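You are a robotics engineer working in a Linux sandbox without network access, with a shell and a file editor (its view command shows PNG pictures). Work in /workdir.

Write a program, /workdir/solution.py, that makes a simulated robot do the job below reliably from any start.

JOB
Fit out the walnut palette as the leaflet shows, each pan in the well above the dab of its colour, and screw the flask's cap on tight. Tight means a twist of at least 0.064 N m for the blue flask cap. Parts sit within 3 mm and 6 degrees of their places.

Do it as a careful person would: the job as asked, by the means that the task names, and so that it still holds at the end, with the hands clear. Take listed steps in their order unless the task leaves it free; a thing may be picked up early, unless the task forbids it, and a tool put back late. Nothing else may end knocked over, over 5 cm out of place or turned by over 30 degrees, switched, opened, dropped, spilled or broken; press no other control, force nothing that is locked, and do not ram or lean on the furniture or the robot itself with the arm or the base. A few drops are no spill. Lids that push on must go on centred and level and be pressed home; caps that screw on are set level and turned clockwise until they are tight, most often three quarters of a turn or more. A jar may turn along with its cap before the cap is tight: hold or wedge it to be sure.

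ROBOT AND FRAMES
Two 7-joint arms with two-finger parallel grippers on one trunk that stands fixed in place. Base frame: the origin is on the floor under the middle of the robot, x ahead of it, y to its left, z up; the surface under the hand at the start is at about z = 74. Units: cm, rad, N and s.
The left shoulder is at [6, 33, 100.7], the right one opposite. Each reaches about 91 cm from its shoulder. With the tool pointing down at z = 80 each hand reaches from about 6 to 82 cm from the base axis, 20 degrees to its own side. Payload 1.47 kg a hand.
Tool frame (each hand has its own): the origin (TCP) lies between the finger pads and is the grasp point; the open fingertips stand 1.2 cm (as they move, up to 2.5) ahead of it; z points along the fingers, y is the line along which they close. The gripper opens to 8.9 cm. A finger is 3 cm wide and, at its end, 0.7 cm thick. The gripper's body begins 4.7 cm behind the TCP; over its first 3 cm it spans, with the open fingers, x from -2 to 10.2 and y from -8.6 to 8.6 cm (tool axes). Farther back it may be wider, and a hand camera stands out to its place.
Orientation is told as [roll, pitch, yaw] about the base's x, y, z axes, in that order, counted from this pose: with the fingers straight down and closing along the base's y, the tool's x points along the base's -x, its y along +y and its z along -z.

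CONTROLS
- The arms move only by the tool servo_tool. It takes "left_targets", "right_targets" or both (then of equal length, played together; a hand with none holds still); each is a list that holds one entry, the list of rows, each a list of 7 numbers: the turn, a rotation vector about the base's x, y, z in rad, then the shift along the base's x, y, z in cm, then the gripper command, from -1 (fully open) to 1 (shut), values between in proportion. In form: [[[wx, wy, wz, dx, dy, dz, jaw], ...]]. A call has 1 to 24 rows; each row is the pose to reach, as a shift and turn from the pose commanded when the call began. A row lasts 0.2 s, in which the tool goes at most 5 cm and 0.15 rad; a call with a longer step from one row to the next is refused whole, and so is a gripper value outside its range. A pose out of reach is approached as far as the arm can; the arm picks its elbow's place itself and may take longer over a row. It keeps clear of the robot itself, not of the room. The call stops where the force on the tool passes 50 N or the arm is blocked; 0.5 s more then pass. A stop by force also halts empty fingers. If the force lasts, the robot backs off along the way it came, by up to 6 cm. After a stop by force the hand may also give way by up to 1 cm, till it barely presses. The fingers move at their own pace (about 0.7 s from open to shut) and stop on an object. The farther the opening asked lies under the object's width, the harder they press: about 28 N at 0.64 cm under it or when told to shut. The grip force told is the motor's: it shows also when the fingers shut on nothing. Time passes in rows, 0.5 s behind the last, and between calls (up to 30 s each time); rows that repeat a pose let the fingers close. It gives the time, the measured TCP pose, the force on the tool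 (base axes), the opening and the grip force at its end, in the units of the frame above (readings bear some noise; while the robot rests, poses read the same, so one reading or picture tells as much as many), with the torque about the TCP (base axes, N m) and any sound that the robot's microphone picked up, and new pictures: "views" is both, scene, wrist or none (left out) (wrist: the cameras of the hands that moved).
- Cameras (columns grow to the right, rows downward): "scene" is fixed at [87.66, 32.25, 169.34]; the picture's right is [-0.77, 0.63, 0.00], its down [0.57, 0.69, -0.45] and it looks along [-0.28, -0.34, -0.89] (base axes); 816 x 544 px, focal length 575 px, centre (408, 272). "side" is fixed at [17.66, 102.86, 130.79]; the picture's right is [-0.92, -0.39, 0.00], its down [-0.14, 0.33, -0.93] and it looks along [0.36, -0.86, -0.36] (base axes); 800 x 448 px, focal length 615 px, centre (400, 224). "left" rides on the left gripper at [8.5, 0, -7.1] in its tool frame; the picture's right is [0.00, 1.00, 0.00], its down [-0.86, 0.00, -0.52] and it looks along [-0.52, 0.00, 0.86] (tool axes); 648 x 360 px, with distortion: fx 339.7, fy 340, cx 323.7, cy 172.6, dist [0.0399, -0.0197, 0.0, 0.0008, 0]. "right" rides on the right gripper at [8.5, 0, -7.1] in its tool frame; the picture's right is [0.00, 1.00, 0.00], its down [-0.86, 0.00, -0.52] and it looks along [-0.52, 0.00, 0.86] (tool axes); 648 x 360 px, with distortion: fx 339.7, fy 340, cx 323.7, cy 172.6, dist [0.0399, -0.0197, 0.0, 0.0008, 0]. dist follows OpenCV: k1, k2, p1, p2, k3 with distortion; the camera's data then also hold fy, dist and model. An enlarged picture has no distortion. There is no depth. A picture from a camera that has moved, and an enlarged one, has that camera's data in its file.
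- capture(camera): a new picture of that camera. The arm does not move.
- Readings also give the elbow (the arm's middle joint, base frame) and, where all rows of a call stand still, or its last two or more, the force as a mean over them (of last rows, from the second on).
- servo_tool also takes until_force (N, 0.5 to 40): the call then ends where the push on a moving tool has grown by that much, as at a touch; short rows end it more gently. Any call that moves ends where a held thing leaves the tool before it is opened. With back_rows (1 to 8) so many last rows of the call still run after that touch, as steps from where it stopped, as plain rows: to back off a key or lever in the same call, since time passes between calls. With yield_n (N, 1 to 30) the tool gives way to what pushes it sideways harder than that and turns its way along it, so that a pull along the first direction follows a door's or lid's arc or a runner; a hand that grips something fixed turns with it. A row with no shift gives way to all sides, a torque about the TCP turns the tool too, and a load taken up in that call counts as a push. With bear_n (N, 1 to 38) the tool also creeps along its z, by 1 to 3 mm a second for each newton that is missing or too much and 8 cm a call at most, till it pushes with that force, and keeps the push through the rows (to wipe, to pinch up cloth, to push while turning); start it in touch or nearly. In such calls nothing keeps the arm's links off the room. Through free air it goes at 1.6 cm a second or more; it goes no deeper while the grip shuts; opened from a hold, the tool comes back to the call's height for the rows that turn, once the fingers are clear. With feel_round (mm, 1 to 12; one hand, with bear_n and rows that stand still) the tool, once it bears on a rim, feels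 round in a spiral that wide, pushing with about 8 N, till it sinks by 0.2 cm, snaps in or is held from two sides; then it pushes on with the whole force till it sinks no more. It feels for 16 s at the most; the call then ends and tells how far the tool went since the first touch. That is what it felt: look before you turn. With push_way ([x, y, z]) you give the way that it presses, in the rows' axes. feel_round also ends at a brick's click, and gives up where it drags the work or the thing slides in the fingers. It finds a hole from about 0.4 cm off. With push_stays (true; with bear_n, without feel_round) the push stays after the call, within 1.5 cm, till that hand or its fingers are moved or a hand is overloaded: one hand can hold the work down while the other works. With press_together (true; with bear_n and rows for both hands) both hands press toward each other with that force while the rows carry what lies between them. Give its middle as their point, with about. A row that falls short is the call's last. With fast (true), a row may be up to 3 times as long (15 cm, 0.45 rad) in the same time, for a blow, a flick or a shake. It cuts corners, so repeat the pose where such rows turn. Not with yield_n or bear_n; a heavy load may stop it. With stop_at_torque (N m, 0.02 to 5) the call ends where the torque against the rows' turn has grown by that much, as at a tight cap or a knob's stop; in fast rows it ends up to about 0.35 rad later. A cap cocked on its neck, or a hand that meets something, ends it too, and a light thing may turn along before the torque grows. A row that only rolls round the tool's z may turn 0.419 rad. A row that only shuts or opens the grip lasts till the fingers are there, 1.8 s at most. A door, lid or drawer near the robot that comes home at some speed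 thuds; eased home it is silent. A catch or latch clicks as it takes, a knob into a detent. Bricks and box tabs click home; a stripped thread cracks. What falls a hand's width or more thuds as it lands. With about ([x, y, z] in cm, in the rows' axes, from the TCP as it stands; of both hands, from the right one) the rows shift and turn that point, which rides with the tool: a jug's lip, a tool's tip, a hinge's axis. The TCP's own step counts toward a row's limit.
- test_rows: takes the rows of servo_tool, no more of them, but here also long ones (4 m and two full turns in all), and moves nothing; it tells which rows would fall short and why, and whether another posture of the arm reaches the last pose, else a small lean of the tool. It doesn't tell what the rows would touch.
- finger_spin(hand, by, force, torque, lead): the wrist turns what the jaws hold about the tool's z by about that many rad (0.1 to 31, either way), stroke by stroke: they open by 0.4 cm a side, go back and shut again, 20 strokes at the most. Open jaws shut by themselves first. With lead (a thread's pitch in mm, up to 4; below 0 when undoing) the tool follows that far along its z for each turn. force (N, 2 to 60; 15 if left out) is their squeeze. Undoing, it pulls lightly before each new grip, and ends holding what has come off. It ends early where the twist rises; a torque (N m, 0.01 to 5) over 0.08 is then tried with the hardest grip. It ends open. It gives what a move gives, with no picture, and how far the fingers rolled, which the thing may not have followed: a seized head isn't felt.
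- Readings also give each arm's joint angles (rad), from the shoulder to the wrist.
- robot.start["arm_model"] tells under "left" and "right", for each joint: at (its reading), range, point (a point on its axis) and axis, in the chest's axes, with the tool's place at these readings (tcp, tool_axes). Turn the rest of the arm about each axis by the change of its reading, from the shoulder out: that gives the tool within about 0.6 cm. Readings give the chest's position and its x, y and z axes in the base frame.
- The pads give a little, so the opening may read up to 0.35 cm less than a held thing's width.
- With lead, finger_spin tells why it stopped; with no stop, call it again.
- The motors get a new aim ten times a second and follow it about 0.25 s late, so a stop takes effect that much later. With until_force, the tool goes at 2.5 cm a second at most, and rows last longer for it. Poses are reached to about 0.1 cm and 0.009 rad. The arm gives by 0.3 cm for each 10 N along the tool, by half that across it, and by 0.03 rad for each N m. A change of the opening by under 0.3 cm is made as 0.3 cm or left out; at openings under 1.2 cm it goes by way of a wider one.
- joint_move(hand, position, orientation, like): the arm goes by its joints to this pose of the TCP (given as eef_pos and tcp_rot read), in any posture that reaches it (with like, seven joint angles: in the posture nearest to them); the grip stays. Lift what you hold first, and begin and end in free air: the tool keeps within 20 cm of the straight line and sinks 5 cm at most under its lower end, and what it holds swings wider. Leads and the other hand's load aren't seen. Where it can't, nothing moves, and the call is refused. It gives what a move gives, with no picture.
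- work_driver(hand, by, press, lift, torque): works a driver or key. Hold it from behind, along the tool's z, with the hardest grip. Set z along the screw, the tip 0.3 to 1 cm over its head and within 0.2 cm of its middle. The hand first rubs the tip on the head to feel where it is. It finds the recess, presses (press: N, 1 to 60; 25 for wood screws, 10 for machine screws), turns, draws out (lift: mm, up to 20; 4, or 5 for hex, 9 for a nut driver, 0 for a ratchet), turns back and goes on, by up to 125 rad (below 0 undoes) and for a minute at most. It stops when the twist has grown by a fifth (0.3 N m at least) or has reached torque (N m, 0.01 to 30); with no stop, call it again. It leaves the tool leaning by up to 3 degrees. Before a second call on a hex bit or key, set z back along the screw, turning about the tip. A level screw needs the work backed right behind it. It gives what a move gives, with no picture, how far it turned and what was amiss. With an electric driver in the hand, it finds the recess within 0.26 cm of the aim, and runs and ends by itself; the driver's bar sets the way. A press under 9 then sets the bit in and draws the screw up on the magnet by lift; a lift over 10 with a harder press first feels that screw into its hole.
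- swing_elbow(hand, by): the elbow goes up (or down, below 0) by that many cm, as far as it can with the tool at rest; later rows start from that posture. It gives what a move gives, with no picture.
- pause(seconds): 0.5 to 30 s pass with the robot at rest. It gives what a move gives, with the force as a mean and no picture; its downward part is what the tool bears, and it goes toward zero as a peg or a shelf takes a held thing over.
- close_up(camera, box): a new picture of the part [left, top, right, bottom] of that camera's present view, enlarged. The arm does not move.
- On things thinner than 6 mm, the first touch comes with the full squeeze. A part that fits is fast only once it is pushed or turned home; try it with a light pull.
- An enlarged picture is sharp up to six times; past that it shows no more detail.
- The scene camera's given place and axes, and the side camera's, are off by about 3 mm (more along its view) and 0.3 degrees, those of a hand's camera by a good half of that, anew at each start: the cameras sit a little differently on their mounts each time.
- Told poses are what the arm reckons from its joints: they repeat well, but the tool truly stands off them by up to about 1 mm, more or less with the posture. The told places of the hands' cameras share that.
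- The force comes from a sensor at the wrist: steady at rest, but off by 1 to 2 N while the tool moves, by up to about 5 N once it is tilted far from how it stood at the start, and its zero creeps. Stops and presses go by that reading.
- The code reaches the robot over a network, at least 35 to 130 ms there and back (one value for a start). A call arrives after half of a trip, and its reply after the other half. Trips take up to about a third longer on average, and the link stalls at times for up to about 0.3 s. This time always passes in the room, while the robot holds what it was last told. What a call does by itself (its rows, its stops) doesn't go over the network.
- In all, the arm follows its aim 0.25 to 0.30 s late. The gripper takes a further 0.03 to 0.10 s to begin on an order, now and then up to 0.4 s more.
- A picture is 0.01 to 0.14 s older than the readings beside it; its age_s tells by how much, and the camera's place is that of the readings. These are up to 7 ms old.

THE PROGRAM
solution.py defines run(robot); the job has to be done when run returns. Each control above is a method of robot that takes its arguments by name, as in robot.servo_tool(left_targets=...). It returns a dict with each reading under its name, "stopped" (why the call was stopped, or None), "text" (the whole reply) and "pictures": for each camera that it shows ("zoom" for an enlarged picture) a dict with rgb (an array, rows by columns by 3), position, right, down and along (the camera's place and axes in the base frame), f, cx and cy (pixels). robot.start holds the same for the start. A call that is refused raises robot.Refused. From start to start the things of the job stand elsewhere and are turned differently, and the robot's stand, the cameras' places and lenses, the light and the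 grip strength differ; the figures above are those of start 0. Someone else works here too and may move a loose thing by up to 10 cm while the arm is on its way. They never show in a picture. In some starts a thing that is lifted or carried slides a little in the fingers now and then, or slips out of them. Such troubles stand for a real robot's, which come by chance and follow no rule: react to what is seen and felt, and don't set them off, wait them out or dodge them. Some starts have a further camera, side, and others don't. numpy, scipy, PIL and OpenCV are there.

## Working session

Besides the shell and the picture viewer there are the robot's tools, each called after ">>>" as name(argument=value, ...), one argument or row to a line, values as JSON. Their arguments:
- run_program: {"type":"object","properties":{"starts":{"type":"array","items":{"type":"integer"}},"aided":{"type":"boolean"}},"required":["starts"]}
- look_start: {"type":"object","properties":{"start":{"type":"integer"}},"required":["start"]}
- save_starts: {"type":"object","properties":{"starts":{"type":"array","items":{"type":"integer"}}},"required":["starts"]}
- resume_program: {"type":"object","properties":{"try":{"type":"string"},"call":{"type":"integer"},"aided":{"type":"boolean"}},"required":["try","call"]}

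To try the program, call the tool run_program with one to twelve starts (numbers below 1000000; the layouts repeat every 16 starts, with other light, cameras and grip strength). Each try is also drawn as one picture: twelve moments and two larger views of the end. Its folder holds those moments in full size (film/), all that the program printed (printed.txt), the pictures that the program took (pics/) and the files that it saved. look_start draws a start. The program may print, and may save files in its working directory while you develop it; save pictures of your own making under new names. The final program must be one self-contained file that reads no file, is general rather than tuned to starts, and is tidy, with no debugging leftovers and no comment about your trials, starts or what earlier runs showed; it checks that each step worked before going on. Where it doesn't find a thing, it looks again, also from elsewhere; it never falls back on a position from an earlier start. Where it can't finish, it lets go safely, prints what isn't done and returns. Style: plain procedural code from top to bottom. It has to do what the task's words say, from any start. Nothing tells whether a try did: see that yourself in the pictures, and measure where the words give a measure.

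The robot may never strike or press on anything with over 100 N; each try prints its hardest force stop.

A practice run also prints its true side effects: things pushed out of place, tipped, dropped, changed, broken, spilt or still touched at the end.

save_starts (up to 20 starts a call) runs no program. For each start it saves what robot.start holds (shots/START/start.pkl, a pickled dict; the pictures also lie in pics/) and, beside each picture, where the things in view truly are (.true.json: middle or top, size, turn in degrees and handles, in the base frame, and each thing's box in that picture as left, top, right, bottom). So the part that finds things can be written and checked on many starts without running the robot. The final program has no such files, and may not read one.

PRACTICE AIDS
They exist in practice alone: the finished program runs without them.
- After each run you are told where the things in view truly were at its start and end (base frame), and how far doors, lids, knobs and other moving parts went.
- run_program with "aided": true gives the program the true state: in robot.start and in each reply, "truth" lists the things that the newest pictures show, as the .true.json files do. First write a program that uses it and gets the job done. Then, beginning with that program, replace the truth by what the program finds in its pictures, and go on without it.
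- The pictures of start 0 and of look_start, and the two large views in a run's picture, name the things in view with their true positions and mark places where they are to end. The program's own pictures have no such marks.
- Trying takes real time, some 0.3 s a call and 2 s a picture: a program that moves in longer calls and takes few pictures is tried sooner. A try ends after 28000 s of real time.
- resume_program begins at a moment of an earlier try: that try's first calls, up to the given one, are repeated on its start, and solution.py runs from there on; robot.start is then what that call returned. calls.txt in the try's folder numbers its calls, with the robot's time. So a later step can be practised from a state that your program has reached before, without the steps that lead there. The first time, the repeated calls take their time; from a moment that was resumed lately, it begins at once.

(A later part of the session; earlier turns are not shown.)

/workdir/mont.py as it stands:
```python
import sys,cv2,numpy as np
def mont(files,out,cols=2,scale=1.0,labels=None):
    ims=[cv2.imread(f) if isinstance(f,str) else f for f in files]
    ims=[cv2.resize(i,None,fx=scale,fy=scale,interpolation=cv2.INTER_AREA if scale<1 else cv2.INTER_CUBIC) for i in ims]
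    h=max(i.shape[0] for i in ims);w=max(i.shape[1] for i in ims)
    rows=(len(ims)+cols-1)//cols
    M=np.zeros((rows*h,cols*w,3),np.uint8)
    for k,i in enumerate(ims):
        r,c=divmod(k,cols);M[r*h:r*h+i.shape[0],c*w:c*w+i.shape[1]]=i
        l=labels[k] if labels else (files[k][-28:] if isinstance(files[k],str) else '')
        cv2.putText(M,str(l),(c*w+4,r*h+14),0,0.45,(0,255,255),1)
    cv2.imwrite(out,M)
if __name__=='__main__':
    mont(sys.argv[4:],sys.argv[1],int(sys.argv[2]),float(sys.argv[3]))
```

>>> run_program(
  starts=[17,18,19,20,21,23,26,27,28,29,30,31],
  aided=true,
)

```text
start 17: the program ran to its end; ended at 42 s after 38 calls; force stops 0; side effects: none; picture: runs/009_start17/film.png
truly, at the start (base frame, cm): walnut palette middle [43.2, -17.2, 75.0], turned -179.0 degrees; yellow whole pan middle [37.0, 1.9, 74.6], turned 118.0 degrees; orange whole pan middle [49.0, 24.1, 74.6], turned 16.0 degrees; red whole pan middle [39.9, 8.7, 74.6], turned 4.0 degrees; pink whole pan middle [54.3, 3.0, 74.6], turned 57.0 degrees; purple whole pan middle [68.8, -13.3, 74.6], turned 8.0 degrees; green whole pan middle [48.9, 16.1, 74.6], turned -41.0 degrees; teal whole pan middle [59.8, -8.0, 74.6], turned -70.0 degrees; blue whole pan middle [72.1, 18.1, 74.6], turned 119.0 degrees; brown whole pan middle [49.9, 8.5, 74.6], turned 75.0 degrees; black whole pan middle [68.0, 11.2, 74.6], turned -148.0 degrees; china mixing dish middle [54.7, -46.0, 74.7], turned 168.0 degrees; blotting sponge middle [44.8, -35.9, 75.1], turned -129.0 degrees; steel water cup middle [75.7, -48.6, 75.6], turned 72.0 degrees; water flask middle [57.4, -32.0, 77.2], turned -4.0 degrees; travel brush middle [68.9, -35.2, 74.6], turned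 120.0 degrees
truly, at the end (base frame, cm): walnut palette middle [43.2, -17.2, 75.0], turned -179.0 degrees; yellow whole pan middle [37.0, 1.9, 74.6], turned 118.0 degrees; orange whole pan middle [49.0, 24.1, 74.6], turned 16.0 degrees; red whole pan middle [39.9, 8.7, 74.6], turned 4.0 degrees; pink whole pan middle [54.3, 3.0, 74.6], turned 57.0 degrees; purple whole pan middle [68.8, -13.3, 74.6], turned 8.0 degrees; green whole pan middle [48.9, 16.1, 74.6], turned -41.0 degrees; teal whole pan middle [59.8, -8.0, 74.6], turned -70.0 degrees; blue whole pan middle [72.1, 18.1, 74.6], turned 119.0 degrees; brown whole pan middle [49.9, 8.5, 74.6], turned 75.0 degrees; black whole pan middle [68.0, 11.2, 74.6], turned -148.0 degrees; china mixing dish middle [54.7, -46.0, 74.7], turned 168.0 degrees; blotting sponge middle [44.8, -35.9, 75.1], turned -129.0 degrees; steel water cup middle [75.7, -48.6, 75.6], turned 72.0 degrees; water flask middle [57.4, -32.0, 77.2], turned -4.0 degrees; travel brush middle [68.9, -35.2, 74.6], turned 120.0 degrees

start 18: the program ran to its end; ended at 46 s after 38 calls; force stops 0; side effects: none; picture: runs/009_start18/film.png
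truly, at the start (base frame, cm): walnut palette middle [62.5, -6.6, 75.0], turned -93.0 degrees; yellow whole pan middle [46.0, 18.6, 74.6], turned 129.0 degrees; orange whole pan middle [48.8, 4.7, 74.6], turned 43.0 degrees; red whole pan middle [61.1, 14.8, 74.6], turned -158.0 degrees; pink whole pan middle [82.2, 9.2, 74.6], turned 84.0 degrees; purple whole pan middle [54.0, 10.7, 74.6], turned -20.0 degrees; green whole pan middle [55.6, 29.8, 74.6], turned 60.0 degrees; teal whole pan middle [54.5, 19.3, 74.6], turned -5.0 degrees; blue whole pan middle [73.2, 21.5, 74.6], turned 68.0 degrees; brown whole pan middle [63.4, 20.1, 74.6], turned -96.0 degrees; black whole pan middle [49.3, -8.2, 74.6], turned 29.0 degrees; china mixing dish middle [35.0, -22.8, 74.7], turned -44.0 degrees; blotting sponge middle [74.0, -26.4, 75.1], turned -144.0 degrees; steel water cup middle [61.0, -44.8, 75.6], turned -72.0 degrees; water flask middle [62.2, -34.6, 77.2], turned -118.0 degrees; travel brush middle [61.0, -24.2, 74.6], turned 13.0 degrees
truly, at the end (base frame, cm): walnut palette middle [62.5, -6.6, 75.0], turned -93.0 degrees; yellow whole pan middle [46.0, 18.6, 74.6], turned 129.0 degrees; orange whole pan middle [48.8, 4.7, 74.6], turned 43.0 degrees; red whole pan middle [61.1, 14.8, 74.6], turned -158.0 degrees; pink whole pan middle [82.2, 9.2, 74.6], turned 84.0 degrees; purple whole pan middle [54.0, 10.7, 74.6], turned -20.0 degrees; green whole pan middle [55.6, 29.8, 74.6], turned 60.0 degrees; teal whole pan middle [54.5, 19.3, 74.6], turned -5.0 degrees; blue whole pan middle [73.2, 21.5, 74.6], turned 68.0 degrees; brown whole pan middle [63.4, 20.1, 74.6], turned -96.0 degrees; black whole pan middle [49.3, -8.2, 74.6], turned 29.0 degrees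; china mixing dish middle [35.0, -22.8, 74.7], turned -44.0 degrees; blotting sponge middle [74.0, -26.4, 75.1], turned -144.0 degrees; steel water cup middle [61.0, -44.8, 75.6], turned -72.0 degrees; water flask middle [62.2, -34.6, 77.2], turned -118.0 degrees; travel brush middle [61.0, -24.2, 74.6], turned 13.0 degrees

start 19: the program ran to its end; ended at 58 s after 38 calls; force stops 0; side effects: none; picture: runs/009_start19/film.png
truly, at the start (base frame, cm): walnut palette middle [65.3, 5.2, 75.0], turned -91.0 degrees; yellow whole pan middle [79.2, 10.7, 74.6], turned 59.0 degrees; orange whole pan middle [79.5, 40.2, 74.6], turned 160.0 degrees; red whole pan middle [49.6, 27.2, 74.6], turned -106.0 degrees; pink whole pan middle [68.0, 29.2, 74.6], turned 153.0 degrees; purple whole pan middle [54.4, 32.3, 74.6], turned 172.0 degrees; green whole pan middle [75.8, 33.0, 74.6], turned -60.0 degrees; teal whole pan middle [77.4, 27.7, 74.6], turned 44.0 degrees; blue whole pan middle [61.8, 40.2, 74.6], turned 116.0 degrees; brown whole pan middle [59.4, 23.6, 74.6], turned -72.0 degrees; black whole pan middle [77.7, 21.5, 74.6], turned 148.0 degrees; china mixing dish middle [48.2, 7.0, 74.7], turned -147.0 degrees; blotting sponge middle [59.9, -25.5, 75.1], turned -113.0 degrees; steel water cup middle [43.7, -12.3, 75.6], turned -129.0 degrees; water flask middle [80.1, -26.3, 77.2], turned -56.0 degrees; travel brush middle [62.0, -15.9, 74.6], turned -38.0 degrees
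truly, at the end (base frame, cm): walnut palette middle [65.3, 5.2, 75.0], turned -91.0 degrees; yellow whole pan middle [79.2, 10.7, 74.6], turned 59.0 degrees; orange whole pan middle [79.5, 40.2, 74.6], turned 160.0 degrees; red whole pan middle [49.6, 27.2, 74.6], turned -106.0 degrees; pink whole pan middle [68.0, 29.2, 74.6], turned 153.0 degrees; purple whole pan middle [54.4, 32.3, 74.6], turned 172.0 degrees; green whole pan middle [75.8, 33.0, 74.6], turned -60.0 degrees; teal whole pan middle [77.4, 27.7, 74.6], turned 44.0 degrees; blue whole pan middle [61.8, 40.2, 74.6], turned 116.0 degrees; brown whole pan middle [59.4, 23.6, 74.6], turned -72.0 degrees; black whole pan middle [77.7, 21.5, 74.6], turned 148.0 degrees; china mixing dish middle [48.2, 7.0, 74.7], turned -147.0 degrees; blotting sponge middle [59.9, -25.5, 75.1], turned -113.0 degrees; steel water cup middle [43.7, -12.3, 75.6], turned -129.0 degrees; water flask middle [80.1, -26.3, 77.2], turned -56.0 degrees; travel brush middle [62.0, -15.9, 74.6], turned -38.0 degrees

start 20: the program ran to its end; ended at 46 s after 38 calls; force stops 0; side effects: none; picture: runs/009_start20/film.png
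truly, at the start (base frame, cm): walnut palette middle [60.4, -16.4, 75.0], turned -88.0 degrees; yellow whole pan middle [68.3, 20.2, 74.6], turned 18.0 degrees; orange whole pan middle [53.1, 1.7, 74.6], turned -11.0 degrees; red whole pan middle [72.0, 5.8, 74.6], turned -79.0 degrees; pink whole pan middle [44.8, -25.1, 74.6], turned -1.0 degrees; purple whole pan middle [59.8, 17.4, 74.6], turned -161.0 degrees; green whole pan middle [53.4, 22.5, 74.6], turned -18.0 degrees; teal whole pan middle [62.5, 8.8, 74.6], turned 126.0 degrees; blue whole pan middle [34.0, 7.7, 74.6], turned 147.0 degrees; brown whole pan middle [75.2, -15.1, 74.6], turned -57.0 degrees; black whole pan middle [38.3, 0.8, 74.6], turned 105.0 degrees; china mixing dish middle [42.2, -33.2, 74.7], turned 20.0 degrees; blotting sponge middle [73.8, -26.9, 75.1], turned -177.0 degrees; steel water cup middle [59.9, -54.5, 75.6], turned -180.0 degrees; water flask middle [49.7, -46.3, 77.2], turned -7.0 degrees; travel brush middle [64.4, -40.9, 74.6], turned 116.0 degrees
truly, at the end (base frame, cm): walnut palette middle [60.4, -16.4, 75.0], turned -88.0 degrees; yellow whole pan middle [68.3, 20.2, 74.6], turned 18.0 degrees; orange whole pan middle [53.1, 1.7, 74.6], turned -11.0 degrees; red whole pan middle [72.0, 5.8, 74.6], turned -79.0 degrees; pink whole pan middle [44.8, -25.1, 74.6], turned -1.0 degrees; purple whole pan middle [59.8, 17.4, 74.6], turned -161.0 degrees; green whole pan middle [53.4, 22.5, 74.6], turned -18.0 degrees; teal whole pan middle [62.5, 8.8, 74.6], turned 126.0 degrees; blue whole pan middle [34.0, 7.7, 74.6], turned 147.0 degrees; brown whole pan middle [75.2, -15.1, 74.6], turned -57.0 degrees; black whole pan middle [38.3, 0.8, 74.6], turned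 105.0 degrees; china mixing dish middle [42.2, -33.2, 74.7], turned 20.0 degrees; blotting sponge middle [73.8, -26.9, 75.1], turned -177.0 degrees; steel water cup middle [59.9, -54.5, 75.6], turned -180.0 degrees; water flask middle [49.7, -46.3, 77.2], turned -7.0 degrees; travel brush middle [64.4, -40.9, 74.6], turned 116.0 degrees

start 21: the program ran to its end; ended at 47 s after 38 calls; force stops 0; side effects: none; picture: runs/009_start21/film.png
truly, at the start (base frame, cm): walnut palette middle [45.4, 5.8, 75.0], turned 37.0 degrees; yellow whole pan middle [61.8, 25.4, 74.6], turned -177.0 degrees; orange whole pan middle [58.7, 36.2, 74.6], turned 4.0 degrees; red whole pan middle [60.2, 43.9, 74.6], turned -32.0 degrees; pink whole pan middle [56.9, 28.0, 74.6], turned 74.0 degrees; purple whole pan middle [70.2, 17.0, 74.6], turned 27.0 degrees; green whole pan middle [71.4, 8.1, 74.6], turned 86.0 degrees; teal whole pan middle [76.1, 37.5, 74.6], turned -149.0 degrees; blue whole pan middle [39.5, 26.1, 74.6], turned 114.0 degrees; brown whole pan middle [70.8, 36.4, 74.6], turned 160.0 degrees; black whole pan middle [44.7, 23.4, 74.6], turned 144.0 degrees; china mixing dish middle [44.4, -23.1, 74.7], turned -48.0 degrees; blotting sponge middle [55.2, -27.6, 75.1], turned -101.0 degrees; steel water cup middle [66.5, -5.8, 75.6], turned -166.0 degrees; water flask middle [61.8, -32.7, 77.2], turned 80.0 degrees; travel brush middle [76.4, -27.7, 74.6], turned -65.0 degrees
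truly, at the end (base frame, cm): walnut palette middle [45.4, 5.8, 75.0], turned 37.0 degrees; yellow whole pan middle [61.8, 25.4, 74.6], turned -177.0 degrees; orange whole pan middle [58.7, 36.2, 74.6], turned 4.0 degrees; red whole pan middle [60.2, 43.9, 74.6], turned -32.0 degrees; pink whole pan middle [56.9, 28.0, 74.6], turned 74.0 degrees; purple whole pan middle [70.2, 17.0, 74.6], turned 27.0 degrees; green whole pan middle [71.4, 8.1, 74.6], turned 86.0 degrees; teal whole pan middle [76.1, 37.5, 74.6], turned -149.0 degrees; blue whole pan middle [39.5, 26.1, 74.6], turned 114.0 degrees; brown whole pan middle [70.8, 36.4, 74.6], turned 160.0 degrees; black whole pan middle [44.7, 23.4, 74.6], turned 144.0 degrees; china mixing dish middle [44.4, -23.1, 74.7], turned -48.0 degrees; blotting sponge middle [55.2, -27.6, 75.1], turned -101.0 degrees; steel water cup middle [66.5, -5.8, 75.6], turned -166.0 degrees; water flask middle [61.8, -32.7, 77.2], turned 80.0 degrees; travel brush middle [76.4, -27.7, 74.6], turned -65.0 degrees

start 23: the program ran to its end; ended at 41 s after 38 calls; force stops 0; side effects: none; picture: runs/009_start23/film.png
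truly, at the start (base frame, cm): walnut palette middle [55.5, 2.9, 75.0], turned -92.0 degrees; yellow whole pan middle [57.0, 31.7, 74.6], turned 47.0 degrees; orange whole pan middle [67.1, 21.1, 74.6], turned 64.0 degrees; red whole pan middle [64.7, 28.2, 74.6], turned -123.0 degrees; pink whole pan middle [73.3, 30.9, 74.6], turned 98.0 degrees; purple whole pan middle [32.1, 44.2, 74.6], turned 132.0 degrees; green whole pan middle [59.1, 23.8, 74.6], turned 132.0 degrees; teal whole pan middle [32.4, 16.5, 74.6], turned -71.0 degrees; blue whole pan middle [42.3, 26.4, 74.6], turned -59.0 degrees; brown whole pan middle [40.0, 10.3, 74.6], turned -8.0 degrees; black whole pan middle [49.2, 43.3, 74.6], turned 47.0 degrees; china mixing dish middle [39.4, -28.2, 74.7], turned -141.0 degrees; blotting sponge middle [45.9, -16.9, 75.1], turned 165.0 degrees; steel water cup middle [68.8, 8.1, 75.6], turned 33.0 degrees; water flask middle [69.4, -4.7, 77.2], turned 60.0 degrees; travel brush middle [67.4, -18.7, 74.6], turned 83.0 degrees
truly, at the end (base frame, cm): walnut palette middle [55.5, 2.9, 75.0], turned -92.0 degrees; yellow whole pan middle [57.0, 31.7, 74.6], turned 47.0 degrees; orange whole pan middle [67.1, 21.1, 74.6], turned 64.0 degrees; red whole pan middle [64.7, 28.2, 74.6], turned -123.0 degrees; pink whole pan middle [73.3, 30.9, 74.6], turned 98.0 degrees; purple whole pan middle [32.1, 44.2, 74.6], turned 132.0 degrees; green whole pan middle [59.1, 23.8, 74.6], turned 132.0 degrees; teal whole pan middle [32.4, 16.5, 74.6], turned -71.0 degrees; blue whole pan middle [42.3, 26.4, 74.6], turned -59.0 degrees; brown whole pan middle [40.0, 10.3, 74.6], turned -8.0 degrees; black whole pan middle [49.2, 43.3, 74.6], turned 47.0 degrees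; china mixing dish middle [39.4, -28.2, 74.7], turned -141.0 degrees; blotting sponge middle [45.9, -16.9, 75.1], turned 165.0 degrees; steel water cup middle [68.8, 8.1, 75.6], turned 33.0 degrees; water flask middle [69.4, -4.7, 77.2], turned 60.0 degrees; travel brush middle [67.4, -18.7, 74.6], turned 83.0 degrees

start 26: the program ran to its end; ended at 44 s after 38 calls; force stops 0; side effects: none; picture: runs/009_start26/film.png
truly, at the start (base frame, cm): walnut palette middle [48.4, -3.7, 75.0], turned -170.0 degrees; yellow whole pan middle [56.7, 35.6, 74.6], turned -157.0 degrees; orange whole pan middle [59.7, 10.5, 74.6], turned -123.0 degrees; red whole pan middle [48.0, 38.9, 74.6], turned 116.0 degrees; pink whole pan middle [51.7, 9.5, 74.6], turned -80.0 degrees; purple whole pan middle [44.6, 9.9, 74.6], turned 155.0 degrees; green whole pan middle [44.7, 15.3, 74.6], turned -174.0 degrees; teal whole pan middle [69.4, 33.3, 74.6], turned 72.0 degrees; blue whole pan middle [32.5, 12.5, 74.6], turned 169.0 degrees; brown whole pan middle [60.2, 27.1, 74.6], turned 38.0 degrees; black whole pan middle [66.3, -0.4, 74.6], turned -72.0 degrees; china mixing dish middle [45.8, -29.2, 74.7], turned 19.0 degrees; blotting sponge middle [60.4, -32.8, 75.1], turned 75.0 degrees; steel water cup middle [52.2, -19.8, 75.6], turned 77.0 degrees; water flask middle [58.5, -23.4, 77.2], turned 11.0 degrees; travel brush middle [73.8, -27.2, 74.6], turned -61.0 degrees
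truly, at the end (base frame, cm): walnut palette middle [48.4, -3.7, 75.0], turned -170.0 degrees; yellow whole pan middle [56.7, 35.6, 74.6], turned -157.0 degrees; orange whole pan middle [59.7, 10.5, 74.6], turned -123.0 degrees; red whole pan middle [48.0, 38.9, 74.6], turned 116.0 degrees; pink whole pan middle [51.7, 9.5, 74.6], turned -80.0 degrees; purple whole pan middle [44.6, 9.9, 74.6], turned 155.0 degrees; green whole pan middle [44.7, 15.3, 74.6], turned -174.0 degrees; teal whole pan middle [69.4, 33.3, 74.6], turned 72.0 degrees; blue whole pan middle [32.5, 12.5, 74.6], turned 169.0 degrees; brown whole pan middle [60.2, 27.1, 74.6], turned 38.0 degrees; black whole pan middle [66.3, -0.4, 74.6], turned -72.0 degrees; china mixing dish middle [45.8, -29.2, 74.7], turned 19.0 degrees; blotting sponge middle [60.4, -32.8, 75.1], turned 75.0 degrees; steel water cup middle [52.2, -19.8, 75.6], turned 77.0 degrees; water flask middle [58.5, -23.4, 77.2], turned 11.0 degrees; travel brush middle [73.8, -27.2, 74.6], turned -61.0 degrees

start 27: the program ran to its end; ended at 51 s after 38 calls; force stops 0; side effects: none; picture: runs/009_start27/film.png
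truly, at the start (base frame, cm): walnut palette middle [48.8, 4.6, 75.0], turned 10.0 degrees; yellow whole pan middle [57.7, 19.3, 74.6], turned 118.0 degrees; orange whole pan middle [67.5, -0.3, 74.6], turned 135.0 degrees; red whole pan middle [41.5, 27.9, 74.6], turned 95.0 degrees; pink whole pan middle [57.7, 28.1, 74.6], turned 91.0 degrees; purple whole pan middle [42.2, 42.5, 74.6], turned 40.0 degrees; green whole pan middle [69.5, 6.7, 74.6], turned -134.0 degrees; teal whole pan middle [63.1, 19.0, 74.6], turned 96.0 degrees; blue whole pan middle [38.3, 32.9, 74.6], turned 25.0 degrees; brown whole pan middle [59.6, 35.6, 74.6], turned -66.0 degrees; black whole pan middle [74.8, 10.6, 74.6], turned 153.0 degrees; china mixing dish middle [52.6, -31.0, 74.7], turned 83.0 degrees; blotting sponge middle [68.5, -25.4, 75.1], turned -57.0 degrees; steel water cup middle [70.7, -13.2, 75.6], turned -2.0 degrees; water flask middle [50.1, -12.7, 77.2], turned -28.0 degrees; travel brush middle [80.2, -25.5, 74.6], turned -48.0 degrees
truly, at the end (base frame, cm): walnut palette middle [48.8, 4.6, 75.0], turned 10.0 degrees; yellow whole pan middle [57.7, 19.3, 74.6], turned 118.0 degrees; orange whole pan middle [67.5, -0.3, 74.6], turned 135.0 degrees; red whole pan middle [41.5, 27.9, 74.6], turned 95.0 degrees; pink whole pan middle [57.7, 28.1, 74.6], turned 91.0 degrees; purple whole pan middle [42.2, 42.5, 74.6], turned 40.0 degrees; green whole pan middle [69.5, 6.7, 74.6], turned -134.0 degrees; teal whole pan middle [63.1, 19.0, 74.6], turned 96.0 degrees; blue whole pan middle [38.3, 32.9, 74.6], turned 25.0 degrees; brown whole pan middle [59.6, 35.6, 74.6], turned -66.0 degrees; black whole pan middle [74.8, 10.6, 74.6], turned 153.0 degrees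; china mixing dish middle [52.6, -31.0, 74.7], turned 83.0 degrees; blotting sponge middle [68.5, -25.4, 75.1], turned -57.0 degrees; steel water cup middle [70.7, -13.2, 75.6], turned -2.0 degrees; water flask middle [50.1, -12.7, 77.2], turned -28.0 degrees; travel brush middle [80.2, -25.5, 74.6], turned -48.0 degrees

start 28: the program ran to its end; ended at 40 s after 38 calls; force stops 0; side effects: none; picture: runs/009_start28/film.png
truly, at the start (base frame, cm): walnut palette middle [42.6, 4.6, 75.0], turned -145.0 degrees; yellow whole pan middle [41.2, 23.1, 74.6], turned 20.0 degrees; orange whole pan middle [54.6, 33.9, 74.6], turned -17.0 degrees; red whole pan middle [72.3, 15.8, 74.6], turned 122.0 degrees; pink whole pan middle [68.0, 40.0, 74.6], turned 57.0 degrees; purple whole pan middle [66.0, 29.7, 74.6], turned 54.0 degrees; green whole pan middle [56.7, 24.4, 74.6], turned 94.0 degrees; teal whole pan middle [38.4, 28.7, 74.6], turned -158.0 degrees; blue whole pan middle [61.2, 9.9, 74.6], turned -55.0 degrees; brown whole pan middle [63.1, 21.6, 74.6], turned -75.0 degrees; black whole pan middle [47.8, 43.7, 74.6], turned 149.0 degrees; china mixing dish middle [56.7, -14.0, 74.7], turned -78.0 degrees; blotting sponge middle [64.6, -5.4, 75.1], turned 100.0 degrees; steel water cup middle [35.9, -19.0, 75.6], turned 7.0 degrees; water flask middle [51.1, -29.2, 77.2], turned -43.0 degrees; travel brush middle [73.3, -13.1, 74.6], turned 82.0 degrees
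truly, at the end (base frame, cm): walnut palette middle [42.6, 4.6, 75.0], turned -145.0 degrees; yellow whole pan middle [41.2, 23.1, 74.6], turned 20.0 degrees; orange whole pan middle [54.6, 33.9, 74.6], turned -17.0 degrees; red whole pan middle [72.3, 15.8, 74.6], turned 122.0 degrees; pink whole pan middle [68.0, 40.0, 74.6], turned 57.0 degrees; purple whole pan middle [66.0, 29.7, 74.6], turned 54.0 degrees; green whole pan middle [56.7, 24.4, 74.6], turned 94.0 degrees; teal whole pan middle [38.4, 28.7, 74.6], turned -158.0 degrees; blue whole pan middle [61.2, 9.9, 74.6], turned -55.0 degrees; brown whole pan middle [63.1, 21.6, 74.6], turned -75.0 degrees; black whole pan middle [47.8, 43.7, 74.6], turned 149.0 degrees; china mixing dish middle [56.7, -14.0, 74.7], turned -78.0 degrees; blotting sponge middle [64.6, -5.4, 75.1], turned 100.0 degrees; steel water cup middle [35.9, -19.0, 75.6], turned 7.0 degrees; water flask middle [51.1, -29.2, 77.2], turned -43.0 degrees; travel brush middle [73.3, -13.1, 74.6], turned 82.0 degrees

start 29: the program ran to its end; ended at 52 s after 38 calls; force stops 0; side effects: none; picture: runs/009_start29/film.png
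truly, at the start (base frame, cm): walnut palette middle [60.7, -11.9, 75.0], turned 173.0 degrees; yellow whole pan middle [37.0, 16.8, 74.6], turned 33.0 degrees; orange whole pan middle [64.6, 12.9, 74.6], turned -79.0 degrees; red whole pan middle [68.0, 5.2, 74.6], turned 83.0 degrees; pink whole pan middle [60.1, 1.4, 74.6], turned -118.0 degrees; purple whole pan middle [50.7, 11.4, 74.6], turned 28.0 degrees; green whole pan middle [47.9, -27.2, 74.6], turned -106.0 degrees; teal whole pan middle [56.3, 16.4, 74.6], turned 90.0 degrees; blue whole pan middle [75.3, 11.7, 74.6], turned -119.0 degrees; brown whole pan middle [43.7, -0.1, 74.6], turned 95.0 degrees; black whole pan middle [31.6, 3.8, 74.6], turned -31.0 degrees; china mixing dish middle [37.5, -19.8, 74.7], turned -14.0 degrees; blotting sponge middle [58.2, -50.5, 75.1], turned 70.0 degrees; steel water cup middle [29.9, -35.2, 75.6], turned 40.0 degrees; water flask middle [49.5, -55.2, 77.2], turned 49.0 degrees; travel brush middle [56.7, -35.0, 74.6], turned -136.0 degrees
truly, at the end (base frame, cm): walnut palette middle [60.7, -11.9, 75.0], turned 173.0 degrees; yellow whole pan middle [37.0, 16.8, 74.6], turned 33.0 degrees; orange whole pan middle [64.6, 12.9, 74.6], turned -79.0 degrees; red whole pan middle [68.0, 5.2, 74.6], turned 83.0 degrees; pink whole pan middle [60.1, 1.4, 74.6], turned -118.0 degrees; purple whole pan middle [50.7, 11.4, 74.6], turned 28.0 degrees; green whole pan middle [47.9, -27.2, 74.6], turned -106.0 degrees; teal whole pan middle [56.3, 16.4, 74.6], turned 90.0 degrees; blue whole pan middle [75.3, 11.7, 74.6], turned -119.0 degrees; brown whole pan middle [43.7, -0.1, 74.6], turned 95.0 degrees; black whole pan middle [31.6, 3.8, 74.6], turned -31.0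 degrees; china mixing dish middle [37.5, -19.8, 74.7], turned -14.0 degrees; blotting sponge middle [58.2, -50.5, 75.1], turned 70.0 degrees; steel water cup middle [29.9, -35.2, 75.6], turned 40.0 degrees; water flask middle [49.5, -55.2, 77.2], turned 49.0 degrees; travel brush middle [56.7, -35.0, 74.6], turned -136.0 degrees

start 30: the program ran to its end; ended at 49 s after 38 calls; force stops 0; side effects: none; picture: runs/009_start30/film.png
truly, at the start (base frame, cm): walnut palette middle [56.1, -4.7, 75.0], turned -95.0 degrees; yellow whole pan middle [32.3, 13.6, 74.6], turned -172.0 degrees; orange whole pan middle [68.4, 25.6, 74.6], turned 7.0 degrees; red whole pan middle [50.1, 15.2, 74.6], turned 159.0 degrees; pink whole pan middle [71.7, 19.4, 74.6], turned -101.0 degrees; purple whole pan middle [55.3, 18.7, 74.6], turned 26.0 degrees; green whole pan middle [33.3, -9.1, 74.6], turned -69.0 degrees; teal whole pan middle [58.3, 30.5, 74.6], turned -167.0 degrees; blue whole pan middle [66.8, 15.9, 74.6], turned 131.0 degrees; brown whole pan middle [51.7, 28.0, 74.6], turned -110.0 degrees; black whole pan middle [72.2, 9.2, 74.6], turned -48.0 degrees; china mixing dish middle [57.9, -32.3, 74.7], turned 138.0 degrees; blotting sponge middle [49.1, -32.6, 75.1], turned -141.0 degrees; steel water cup middle [68.1, -32.3, 75.6], turned 70.0 degrees; water flask middle [60.2, 13.2, 77.2], turned -160.0 degrees; travel brush middle [70.7, -1.5, 74.6], turned -120.0 degrees
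truly, at the end (base frame, cm): walnut palette middle [56.1, -4.7, 75.0], turned -95.0 degrees; yellow whole pan middle [32.3, 13.6, 74.6], turned -172.0 degrees; orange whole pan middle [68.4, 25.6, 74.6], turned 7.0 degrees; red whole pan middle [50.1, 15.2, 74.6], turned 159.0 degrees; pink whole pan middle [71.7, 19.4, 74.6], turned -101.0 degrees; purple whole pan middle [55.3, 18.7, 74.6], turned 26.0 degrees; green whole pan middle [33.3, -9.1, 74.6], turned -69.0 degrees; teal whole pan middle [58.3, 30.5, 74.6], turned -167.0 degrees; blue whole pan middle [66.8, 15.9, 74.6], turned 131.0 degrees; brown whole pan middle [51.7, 28.0, 74.6], turned -110.0 degrees; black whole pan middle [72.2, 9.2, 74.6], turned -48.0 degrees; china mixing dish middle [57.9, -32.3, 74.7], turned 138.0 degrees; blotting sponge middle [49.1, -32.6, 75.1], turned -141.0 degrees; steel water cup middle [68.1, -32.3, 75.6], turned 70.0 degrees; water flask middle [60.2, 13.2, 77.2], turned -160.0 degrees; travel brush middle [70.7, -1.5, 74.6], turned -120.0 degrees

start 31: the program ran to its end; ended at 44 s after 38 calls; force stops 0; side effects: none; picture: runs/009_start31/film.png
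truly, at the start (base frame, cm): walnut palette middle [47.8, -10.8, 75.0], turned 164.0 degrees; yellow whole pan middle [58.0, 26.4, 74.6], turned 73.0 degrees; orange whole pan middle [48.4, 8.6, 74.6], turned -157.0 degrees; red whole pan middle [54.2, 4.9, 74.6], turned 88.0 degrees; pink whole pan middle [60.4, 18.3, 74.6], turned -129.0 degrees; purple whole pan middle [68.6, -2.6, 74.6], turned -125.0 degrees; green whole pan middle [75.8, 8.4, 74.6], turned -125.0 degrees; teal whole pan middle [35.9, 18.2, 74.6], turned 123.0 degrees; blue whole pan middle [65.7, -14.7, 74.6], turned -145.0 degrees; brown whole pan middle [43.9, 6.0, 74.6], turned -29.0 degrees; black whole pan middle [61.7, 8.4, 74.6], turned -120.0 degrees; china mixing dish middle [71.8, -10.3, 74.7], turned -6.0 degrees; blotting sponge middle [47.5, -38.0, 75.1], turned -89.0 degrees; steel water cup middle [69.7, -32.7, 75.6], turned 163.0 degrees; water flask middle [65.7, -24.7, 77.2], turned 176.0 degrees; travel brush middle [64.3, -49.8, 74.6], turned -33.0 degrees
truly, at the end (base frame, cm): walnut palette middle [47.8, -10.8, 75.0], turned 164.0 degrees; yellow whole pan middle [58.0, 26.4, 74.6], turned 73.0 degrees; orange whole pan middle [48.4, 8.6, 74.6], turned -157.0 degrees; red whole pan middle [54.2, 4.9, 74.6], turned 88.0 degrees; pink whole pan middle [60.4, 18.3, 74.6], turned -129.0 degrees; purple whole pan middle [68.6, -2.6, 74.6], turned -125.0 degrees; green whole pan middle [75.8, 8.4, 74.6], turned -125.0 degrees; teal whole pan middle [35.9, 18.2, 74.6], turned 123.0 degrees; blue whole pan middle [65.7, -14.7, 74.6], turned -145.0 degrees; brown whole pan middle [43.9, 6.0, 74.6], turned -29.0 degrees; black whole pan middle [61.7, 8.4, 74.6], turned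 -120.0 degrees; china mixing dish middle [71.8, -10.3, 74.7], turned -6.0 degrees; blotting sponge middle [47.5, -38.0, 75.1], turned -89.0 degrees; steel water cup middle [69.7, -32.7, 75.6], turned 163.0 degrees; water flask middle [65.7, -24.7, 77.2], turned 176.0 degrees; travel brush middle [64.3, -49.8, 74.6], turned -33.0 degrees
```

```bash
cd /workdir; ls runs; grep -h -E 'refused|no ik' runs/*/printed.txt | cut -c1-200
```

```text
002_start6
003_start0
004_start0
005_start0
006_start0
007_start0
009_start17
009_start18
009_start19
009_start20
009_start21
009_start23
009_start26
009_start27
009_start28
009_start29
009_start30
009_start31
no ik [ 30.  40. 106.]
no ik [ 30. -40. 106.]
no ik [ 30. -40. 106.]
no ik [ 30.  40. 106.]
no ik [ 30.  40. 106.]
no ik [ 30. -40. 106.]
no ik [ 30. -40. 106.]
no ik [ 30.  40. 106.]
no ik [ 30.  40. 106.]
no ik [ 30. -40. 106.]
no ik [ 30. -40. 106.]
no ik [ 30.  40. 106.]
no ik [ 30.  40. 106.]
no ik [ 30. -40. 106.]
no ik [ 30. -40. 106.]
no ik [ 30.  40. 106.]
no ik [ 30.  40. 106.]
no ik [ 30. -40. 106.]
no ik [ 30. -40. 106.]
no ik [ 30.  40. 106.]
no ik [ 30.  40. 106.]
no ik [ 30. -40. 106.]
no ik [ 30. -40. 106.]
no ik [ 30.  40. 106.]
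no ik [ 30.  40. 106.]
no ik [ 30. -40. 106.]
no ik [ 30. -40. 106.]
no ik [ 30.  40. 106.]
no ik [ 30.  40. 106.]
no ik [ 30. -40. 106.]
no ik [ 30. -40. 106.]
no ik [ 30.  40. 106.]
no ik [ 30.  40. 106.]
no ik [ 30. -40. 106.]
no ik [ 30. -40. 106.]
no ik [ 30.  40. 106.]
no ik [ 30.  40. 106.]
no ik [ 30. -40. 106.]
no ik [ 30. -40. 106.]
no ik [ 30.  40. 106.]
no ik [ 30.  40. 106.]
no ik [ 30. -40. 106.]
no ik [ 30. -40. 106.]
no ik [ 30.  40. 106.]
no ik [ 30.  40. 106.]
no ik [ 30. -40. 106.]
no ik [ 30. -40. 106.]
no ik [ 30.  40. 106.]
```

```bash
cd /workdir && ls . dev runs runs/009_start17 runs/009_start17/pics | head -120 && cat dev/util.py dev/base.py dev/kin0.py dev/t5.py
```

```text
.:
dev
mont.py
pics
runs
shots
solution.py
start0
tmp

dev:
base.py
kin0.py
t1.py
t2.py
t3.py
t4.py
t5.py
util.py

runs:
002_start6
003_start0
004_start0
005_start0
006_start0
007_start0
009_start17
009_start18
009_start19
009_start20
009_start21
009_start23
009_start26
009_start27
009_start28
009_start29
009_start30
009_start31

runs/009_start17:
calls.txt
film
film.png
log.pkl
pics
printed.txt
solution.py

runs/009_start17/pics:
000_left.json
000_left.png
000_right.json
000_right.png
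000_scene.json
000_scene.png
000_side.json
000_side.png
001_left.json
001_left.png
002_right.json
002_right.png
004_right.json
004_right.png
006_right.json
006_right.png
009_right.json
009_right.png
011_right.json
011_right.png
013_right.json
013_right.png
014_zoom.json
014_zoom.png
018_right.json
018_right.png
019_zoom.json
019_zoom.png
022_right.json
022_right.png
023_zoom.json
023_zoom.png
027_left.json
027_left.png
029_left.json
029_left.png
032_left.json
032_left.png
034_left.json
034_left.png
037_left.json
037_left.png
038_zoom.json
038_zoom.png
041_left.json
041_left.png
042_zoom.json
042_zoom.png
import numpy as np, cv2, json, pickle, glob, sys
sys.path.insert(0,'/workdir')
from mont import mont
from scipy.spatial.transform import Rotation as Rot
np.set_printoptions(precision=3,suppress=True,linewidth=200)
def load(f):
    c=json.load(open(f.replace('.png','.json')))
    for k in ('position','right','down','along','dist'):
        if k in c: c[k]=np.array(c[k],float)
    c['rgb']=cv2.imread(f)[:,:,::-1].copy()
    return c
def proj(c,P):
    d=np.atleast_2d(P)-c['position']; x=d@c['right']/(d@c['along']); y=d@c['down']/(d@c['along'])
    if 'dist' in c:
        k1,k2,p1,p2,k3=c['dist']; r2=x*x+y*y; g=1+k1*r2+k2*r2*r2
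        x,y=x*g+2*p1*x*y+p2*(r2+2*x*x),y*g+p1*(r2+2*y*y)+2*p2*x*y
    return np.c_[c['cx']+c['f']*x,c['cy']+c.get('fy',c['f'])*y]
def rect(c,centre,yaw,hx,hy,z,ppc):
    xs=(np.arange(int(2*hx*ppc))+.5)/ppc-hx; ys=hy-(np.arange(int(2*hy*ppc))+.5)/ppc
    X,Y=np.meshgrid(xs,ys); cs,sn=np.cos(yaw),np.sin(yaw)
    P=np.c_[centre[0]+cs*X.ravel()-sn*Y.ravel(),centre[1]+sn*X.ravel()+cs*Y.ravel(),np.full(X.size,z)]
    uv=(proj(c,P)-0.5).astype(np.float32).reshape(*X.shape,2)
    im=cv2.remap(c['rgb'],uv[...,0],uv[...,1],cv2.INTER_LINEAR)
    h,w=c['rgb'].shape[:2]
    return im,(uv[...,0]>1)&(uv[...,0]<w-2)&(uv[...,1]>1)&(uv[...,1]<h-2)
import numpy as np, cv2, pickle, time
from scipy.spatial.transform import Rotation as Rot
np.set_printoptions(precision=3,suppress=True,linewidth=200)
DOWN=np.diag([-1.,1,-1])
class Log:
    def __init__(s,robot):
        s.r=robot; s.start=robot.start; s.Refused=robot.Refused; s.log=[('start',{},s.strip(robot.start))]; s.last=dict(robot.start)
    def strip(s,r):
        o={k:v for k,v in r.items() if k!='pictures'}
        o['pictures']={c:{a:b for a,b in p.items() if a!='rgb'} for c,p in (r.get('pictures') or {}).items()}
        return o
    def __getattr__(s,n):
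        f=getattr(s.r,n)
        def g(**k):
            r=f(**k); s.log.append((n,k,s.strip(r))); s.last.update(r); return r
        return g
    def save(s): pickle.dump(s.log,open('log.pkl','wb'))
def Rz(a): return Rot.from_rotvec([0,0,a]).as_matrix()
def Ry(a): return Rot.from_rotvec([0,a,0]).as_matrix()
CMD={}
def meas(rb,h): return np.array(rb.last[h+'_eef_pos']),Rot.from_euler('xyz',rb.last[h+'_tcp_rot']).as_matrix()@DOWN
def move(rb,h,p,R,jaw=-1,step=4.,turn=0.14,hold=0,rv=None,**k):
    if h not in CMD: CMD[h]=meas(rb,h)
    p0,R0=CMD[h]; p=np.array(p,float)
    if rv is None: rv=Rot.from_matrix(R@R0.T).as_rotvec()
    n=max(1,int(np.ceil(max(np.linalg.norm(p-p0)/step,np.linalg.norm(rv)/turn))))
    i=0
    while i<n:
        m=min(24-hold,n-i)
        rows=[list(rv*j/n)+list((p-p0)*j/n)+[jaw] for j in range(1,m+1)]
        i+=m
        if i==n: rows+=[rows[-1]]*hold
        r=getattr(rb,'servo_tool')(**{h+'_targets':[[[float(x) for x in w] for w in rows]]},**(k if i==n else {}))
    CMD[h]=(p,R)
    pm,Rm=meas(rb,h)
    print('mv',h[0],'t',r['t'],p,'err',pm-p,Rot.from_matrix(Rm@R.T).as_rotvec(),r['stopped'],'w',r[h+'_width'],'F',r[h+'_contact_force'],'q',r[h+'_joint angles'])
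    return r
def proj(c,P):
    d=np.atleast_2d(P)-c['position']; x=d@c['right']/(d@c['along']); y=d@c['down']/(d@c['along'])
    if 'dist' in c:
        k1,k2,p1,p2,k3=c['dist']; r2=x*x+y*y; g=1+k1*r2+k2*r2*r2
        x,y=x*g+2*p1*x*y+p2*(r2+2*x*x),y*g+p1*(r2+2*y*y)+2*p2*x*y
    return np.c_[c['cx']+c['f']*x,c['cy']+c.get('fy',c['f'])*y]
def zoom(rb,h,c,P,w):
    u,v=proj(c,P)[0]; hh=w*360/648
    u=np.clip(u,w/2,648-w/2); v=np.clip(v,hh/2,360-hh/2)
    return rb.close_up(camera=h,box=[int(u-w/2),int(v-hh/2),int(u+w/2),int(v+hh/2)])
def truth(rb): return {t['name'].split()[0] if 'pan' in t['name'] else t['name'].split()[-1]:t for t in rb.start['truth']}
ARM={}
def rot(v):
    return cv2.Rodrigues(np.asarray(v,float))[0]
def rotvec(R):
    return Rot.from_matrix(R).as_rotvec()
def load_arms(start):
    for hand in ('left','right'):
        m=start['arm_model'][hand]; C=np.array(start['chest axes']).T; c=np.array(start['chest position'])
        ARM[hand]=dict(at=np.array(m['at']),range=np.array(m['range']),point=np.array(m['point'])@C.T+c,axis=np.array(m['axis'])@C.T,tcp=C@m['tcp']+c,tool=C@np.array(m['tool_axes']).T)
def forward(hand,q):
    a=ARM[hand]; R=np.eye(3); t=np.zeros(3); W=[];P=[]
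    for i in range(7):
        w=R@a['axis'][i]; p=R@a['point'][i]+t; W.append(w);P.append(p)
        T=rot(w*(q[i]-a['at'][i])); R=T@R; t=T@(t-p)+p
    pos=R@a['tcp']+t; W=np.array(W)
    return pos,R@a['tool'],np.vstack([np.cross(W,pos-np.array(P)).T,30*W.T])
def posture(hand,pos,R,swivel=0.):
    a=ARM[hand]; q=np.array([0,0.3,swivel,1.7,0,1.3,0.]); sh=a['point'][0]
    p=forward(hand,q)[0]
    q[0]=(np.arctan2(pos[1]-sh[1],pos[0]-sh[0])-np.arctan2(p[1]-sh[1],p[0]-sh[0]))*np.sign(a['axis'][0][2])
    _,R0,J=forward(hand,q)
    q[6]=np.arctan2(R[:,0]@R0[:,1],R[:,0]@R0[:,0])*np.sign(J[3:,6]@R0[:,2])
    free=[0,1,3,4,5,6]
    for _ in range(30):
        p,R0,J=forward(hand,q); e=np.r_[pos-p,30*rotvec(R@R0.T)]
        if np.linalg.norm(e)<0.05: 
            q[6]=(q[6]+np.pi)%(2*np.pi)-np.pi
            return q
        J=J[:,free]; d=np.linalg.solve(J.T@J+np.eye(6),J.T@e); q[free]+=d/max(1,np.abs(d).max()/0.4)
    return None
def jm(rb,h,p,R):
    p=np.array(p,float); q=posture(h,p,R)
    if q is None or abs(q[6])>3.0: print('no ik',p); return None
    t0=rb.last['t']
    try: r=rb.joint_move(hand=h,position=[float(x) for x in p],orientation=[float(x) for x in Rot.from_matrix(R@DOWN).as_euler('xyz')],like=[float(x) for x in q])
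    except rb.Refused as e: print('refused',p,q,e); return None
    pm,Rm=meas(rb,h); CMD[h]=(p,R)
    print('jm',h[0],'dt %.1f'%(r['t']-t0),p,'err',pm-p,rotvec(Rm@R.T),r['stopped'],'q',q,'dq',np.array(r[h+'_joint angles'])-q)
    return r
def run(robot):
    rb=Log(robot); T=truth(rb); load_arms(rb.start)
    rng=np.random.default_rng(int(rb.start['left_eef_pos'][0]*100))
    try:
        jm(rb,'left',[30,40,106],Rz(0.35)@DOWN); rb.capture(camera='left')
        for h,s in (('right',-1),('left',1)):
            if h=='right': jm(rb,h,[30,-40,106],Rz(-0.35)@DOWN); rb.capture(camera=h)
            for p,yaw in (([33,s*13,106],0),([56,s*22,106],s*np.pi/2),([56,s*8,106],-s*np.pi/2),([56,s*42,106],-s*np.pi/2)):
                if jm(rb,h,p,Rz(yaw)@DOWN): rb.capture(camera=h)
            names=[n for n in T if n!='palette' and s*T[n]['centre'][1]>-5 and np.hypot(T[n]['centre'][0]-6,T[n]['centre'][1]-s*33)<68 and ((s>0)==(T[n]['size'][0]==1.9))]
            for n in rng.permutation(names)[:3 if s<0 else 2]:
                P=np.array(T[n]['centre']); az=np.arctan2(P[1]-s*33,P[0]-6)
                if jm(rb,h,[P[0],P[1],T[n]['foot_top_z'][1]+9],Rz(az+rng.choice([-1,1])*rng.uniform(.5,1.7))@DOWN):
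                    c=rb.capture(camera=h)['pictures'][h]
                    zoom(rb,h,c,P,300)
                    jm(rb,h,[P[0],P[1],95],CMD[h][1])
            jm(rb,h,[30,s*40,106],Rz(s*0.35)@DOWN)
    finally: rb.save()
    print(' '*2500)
```

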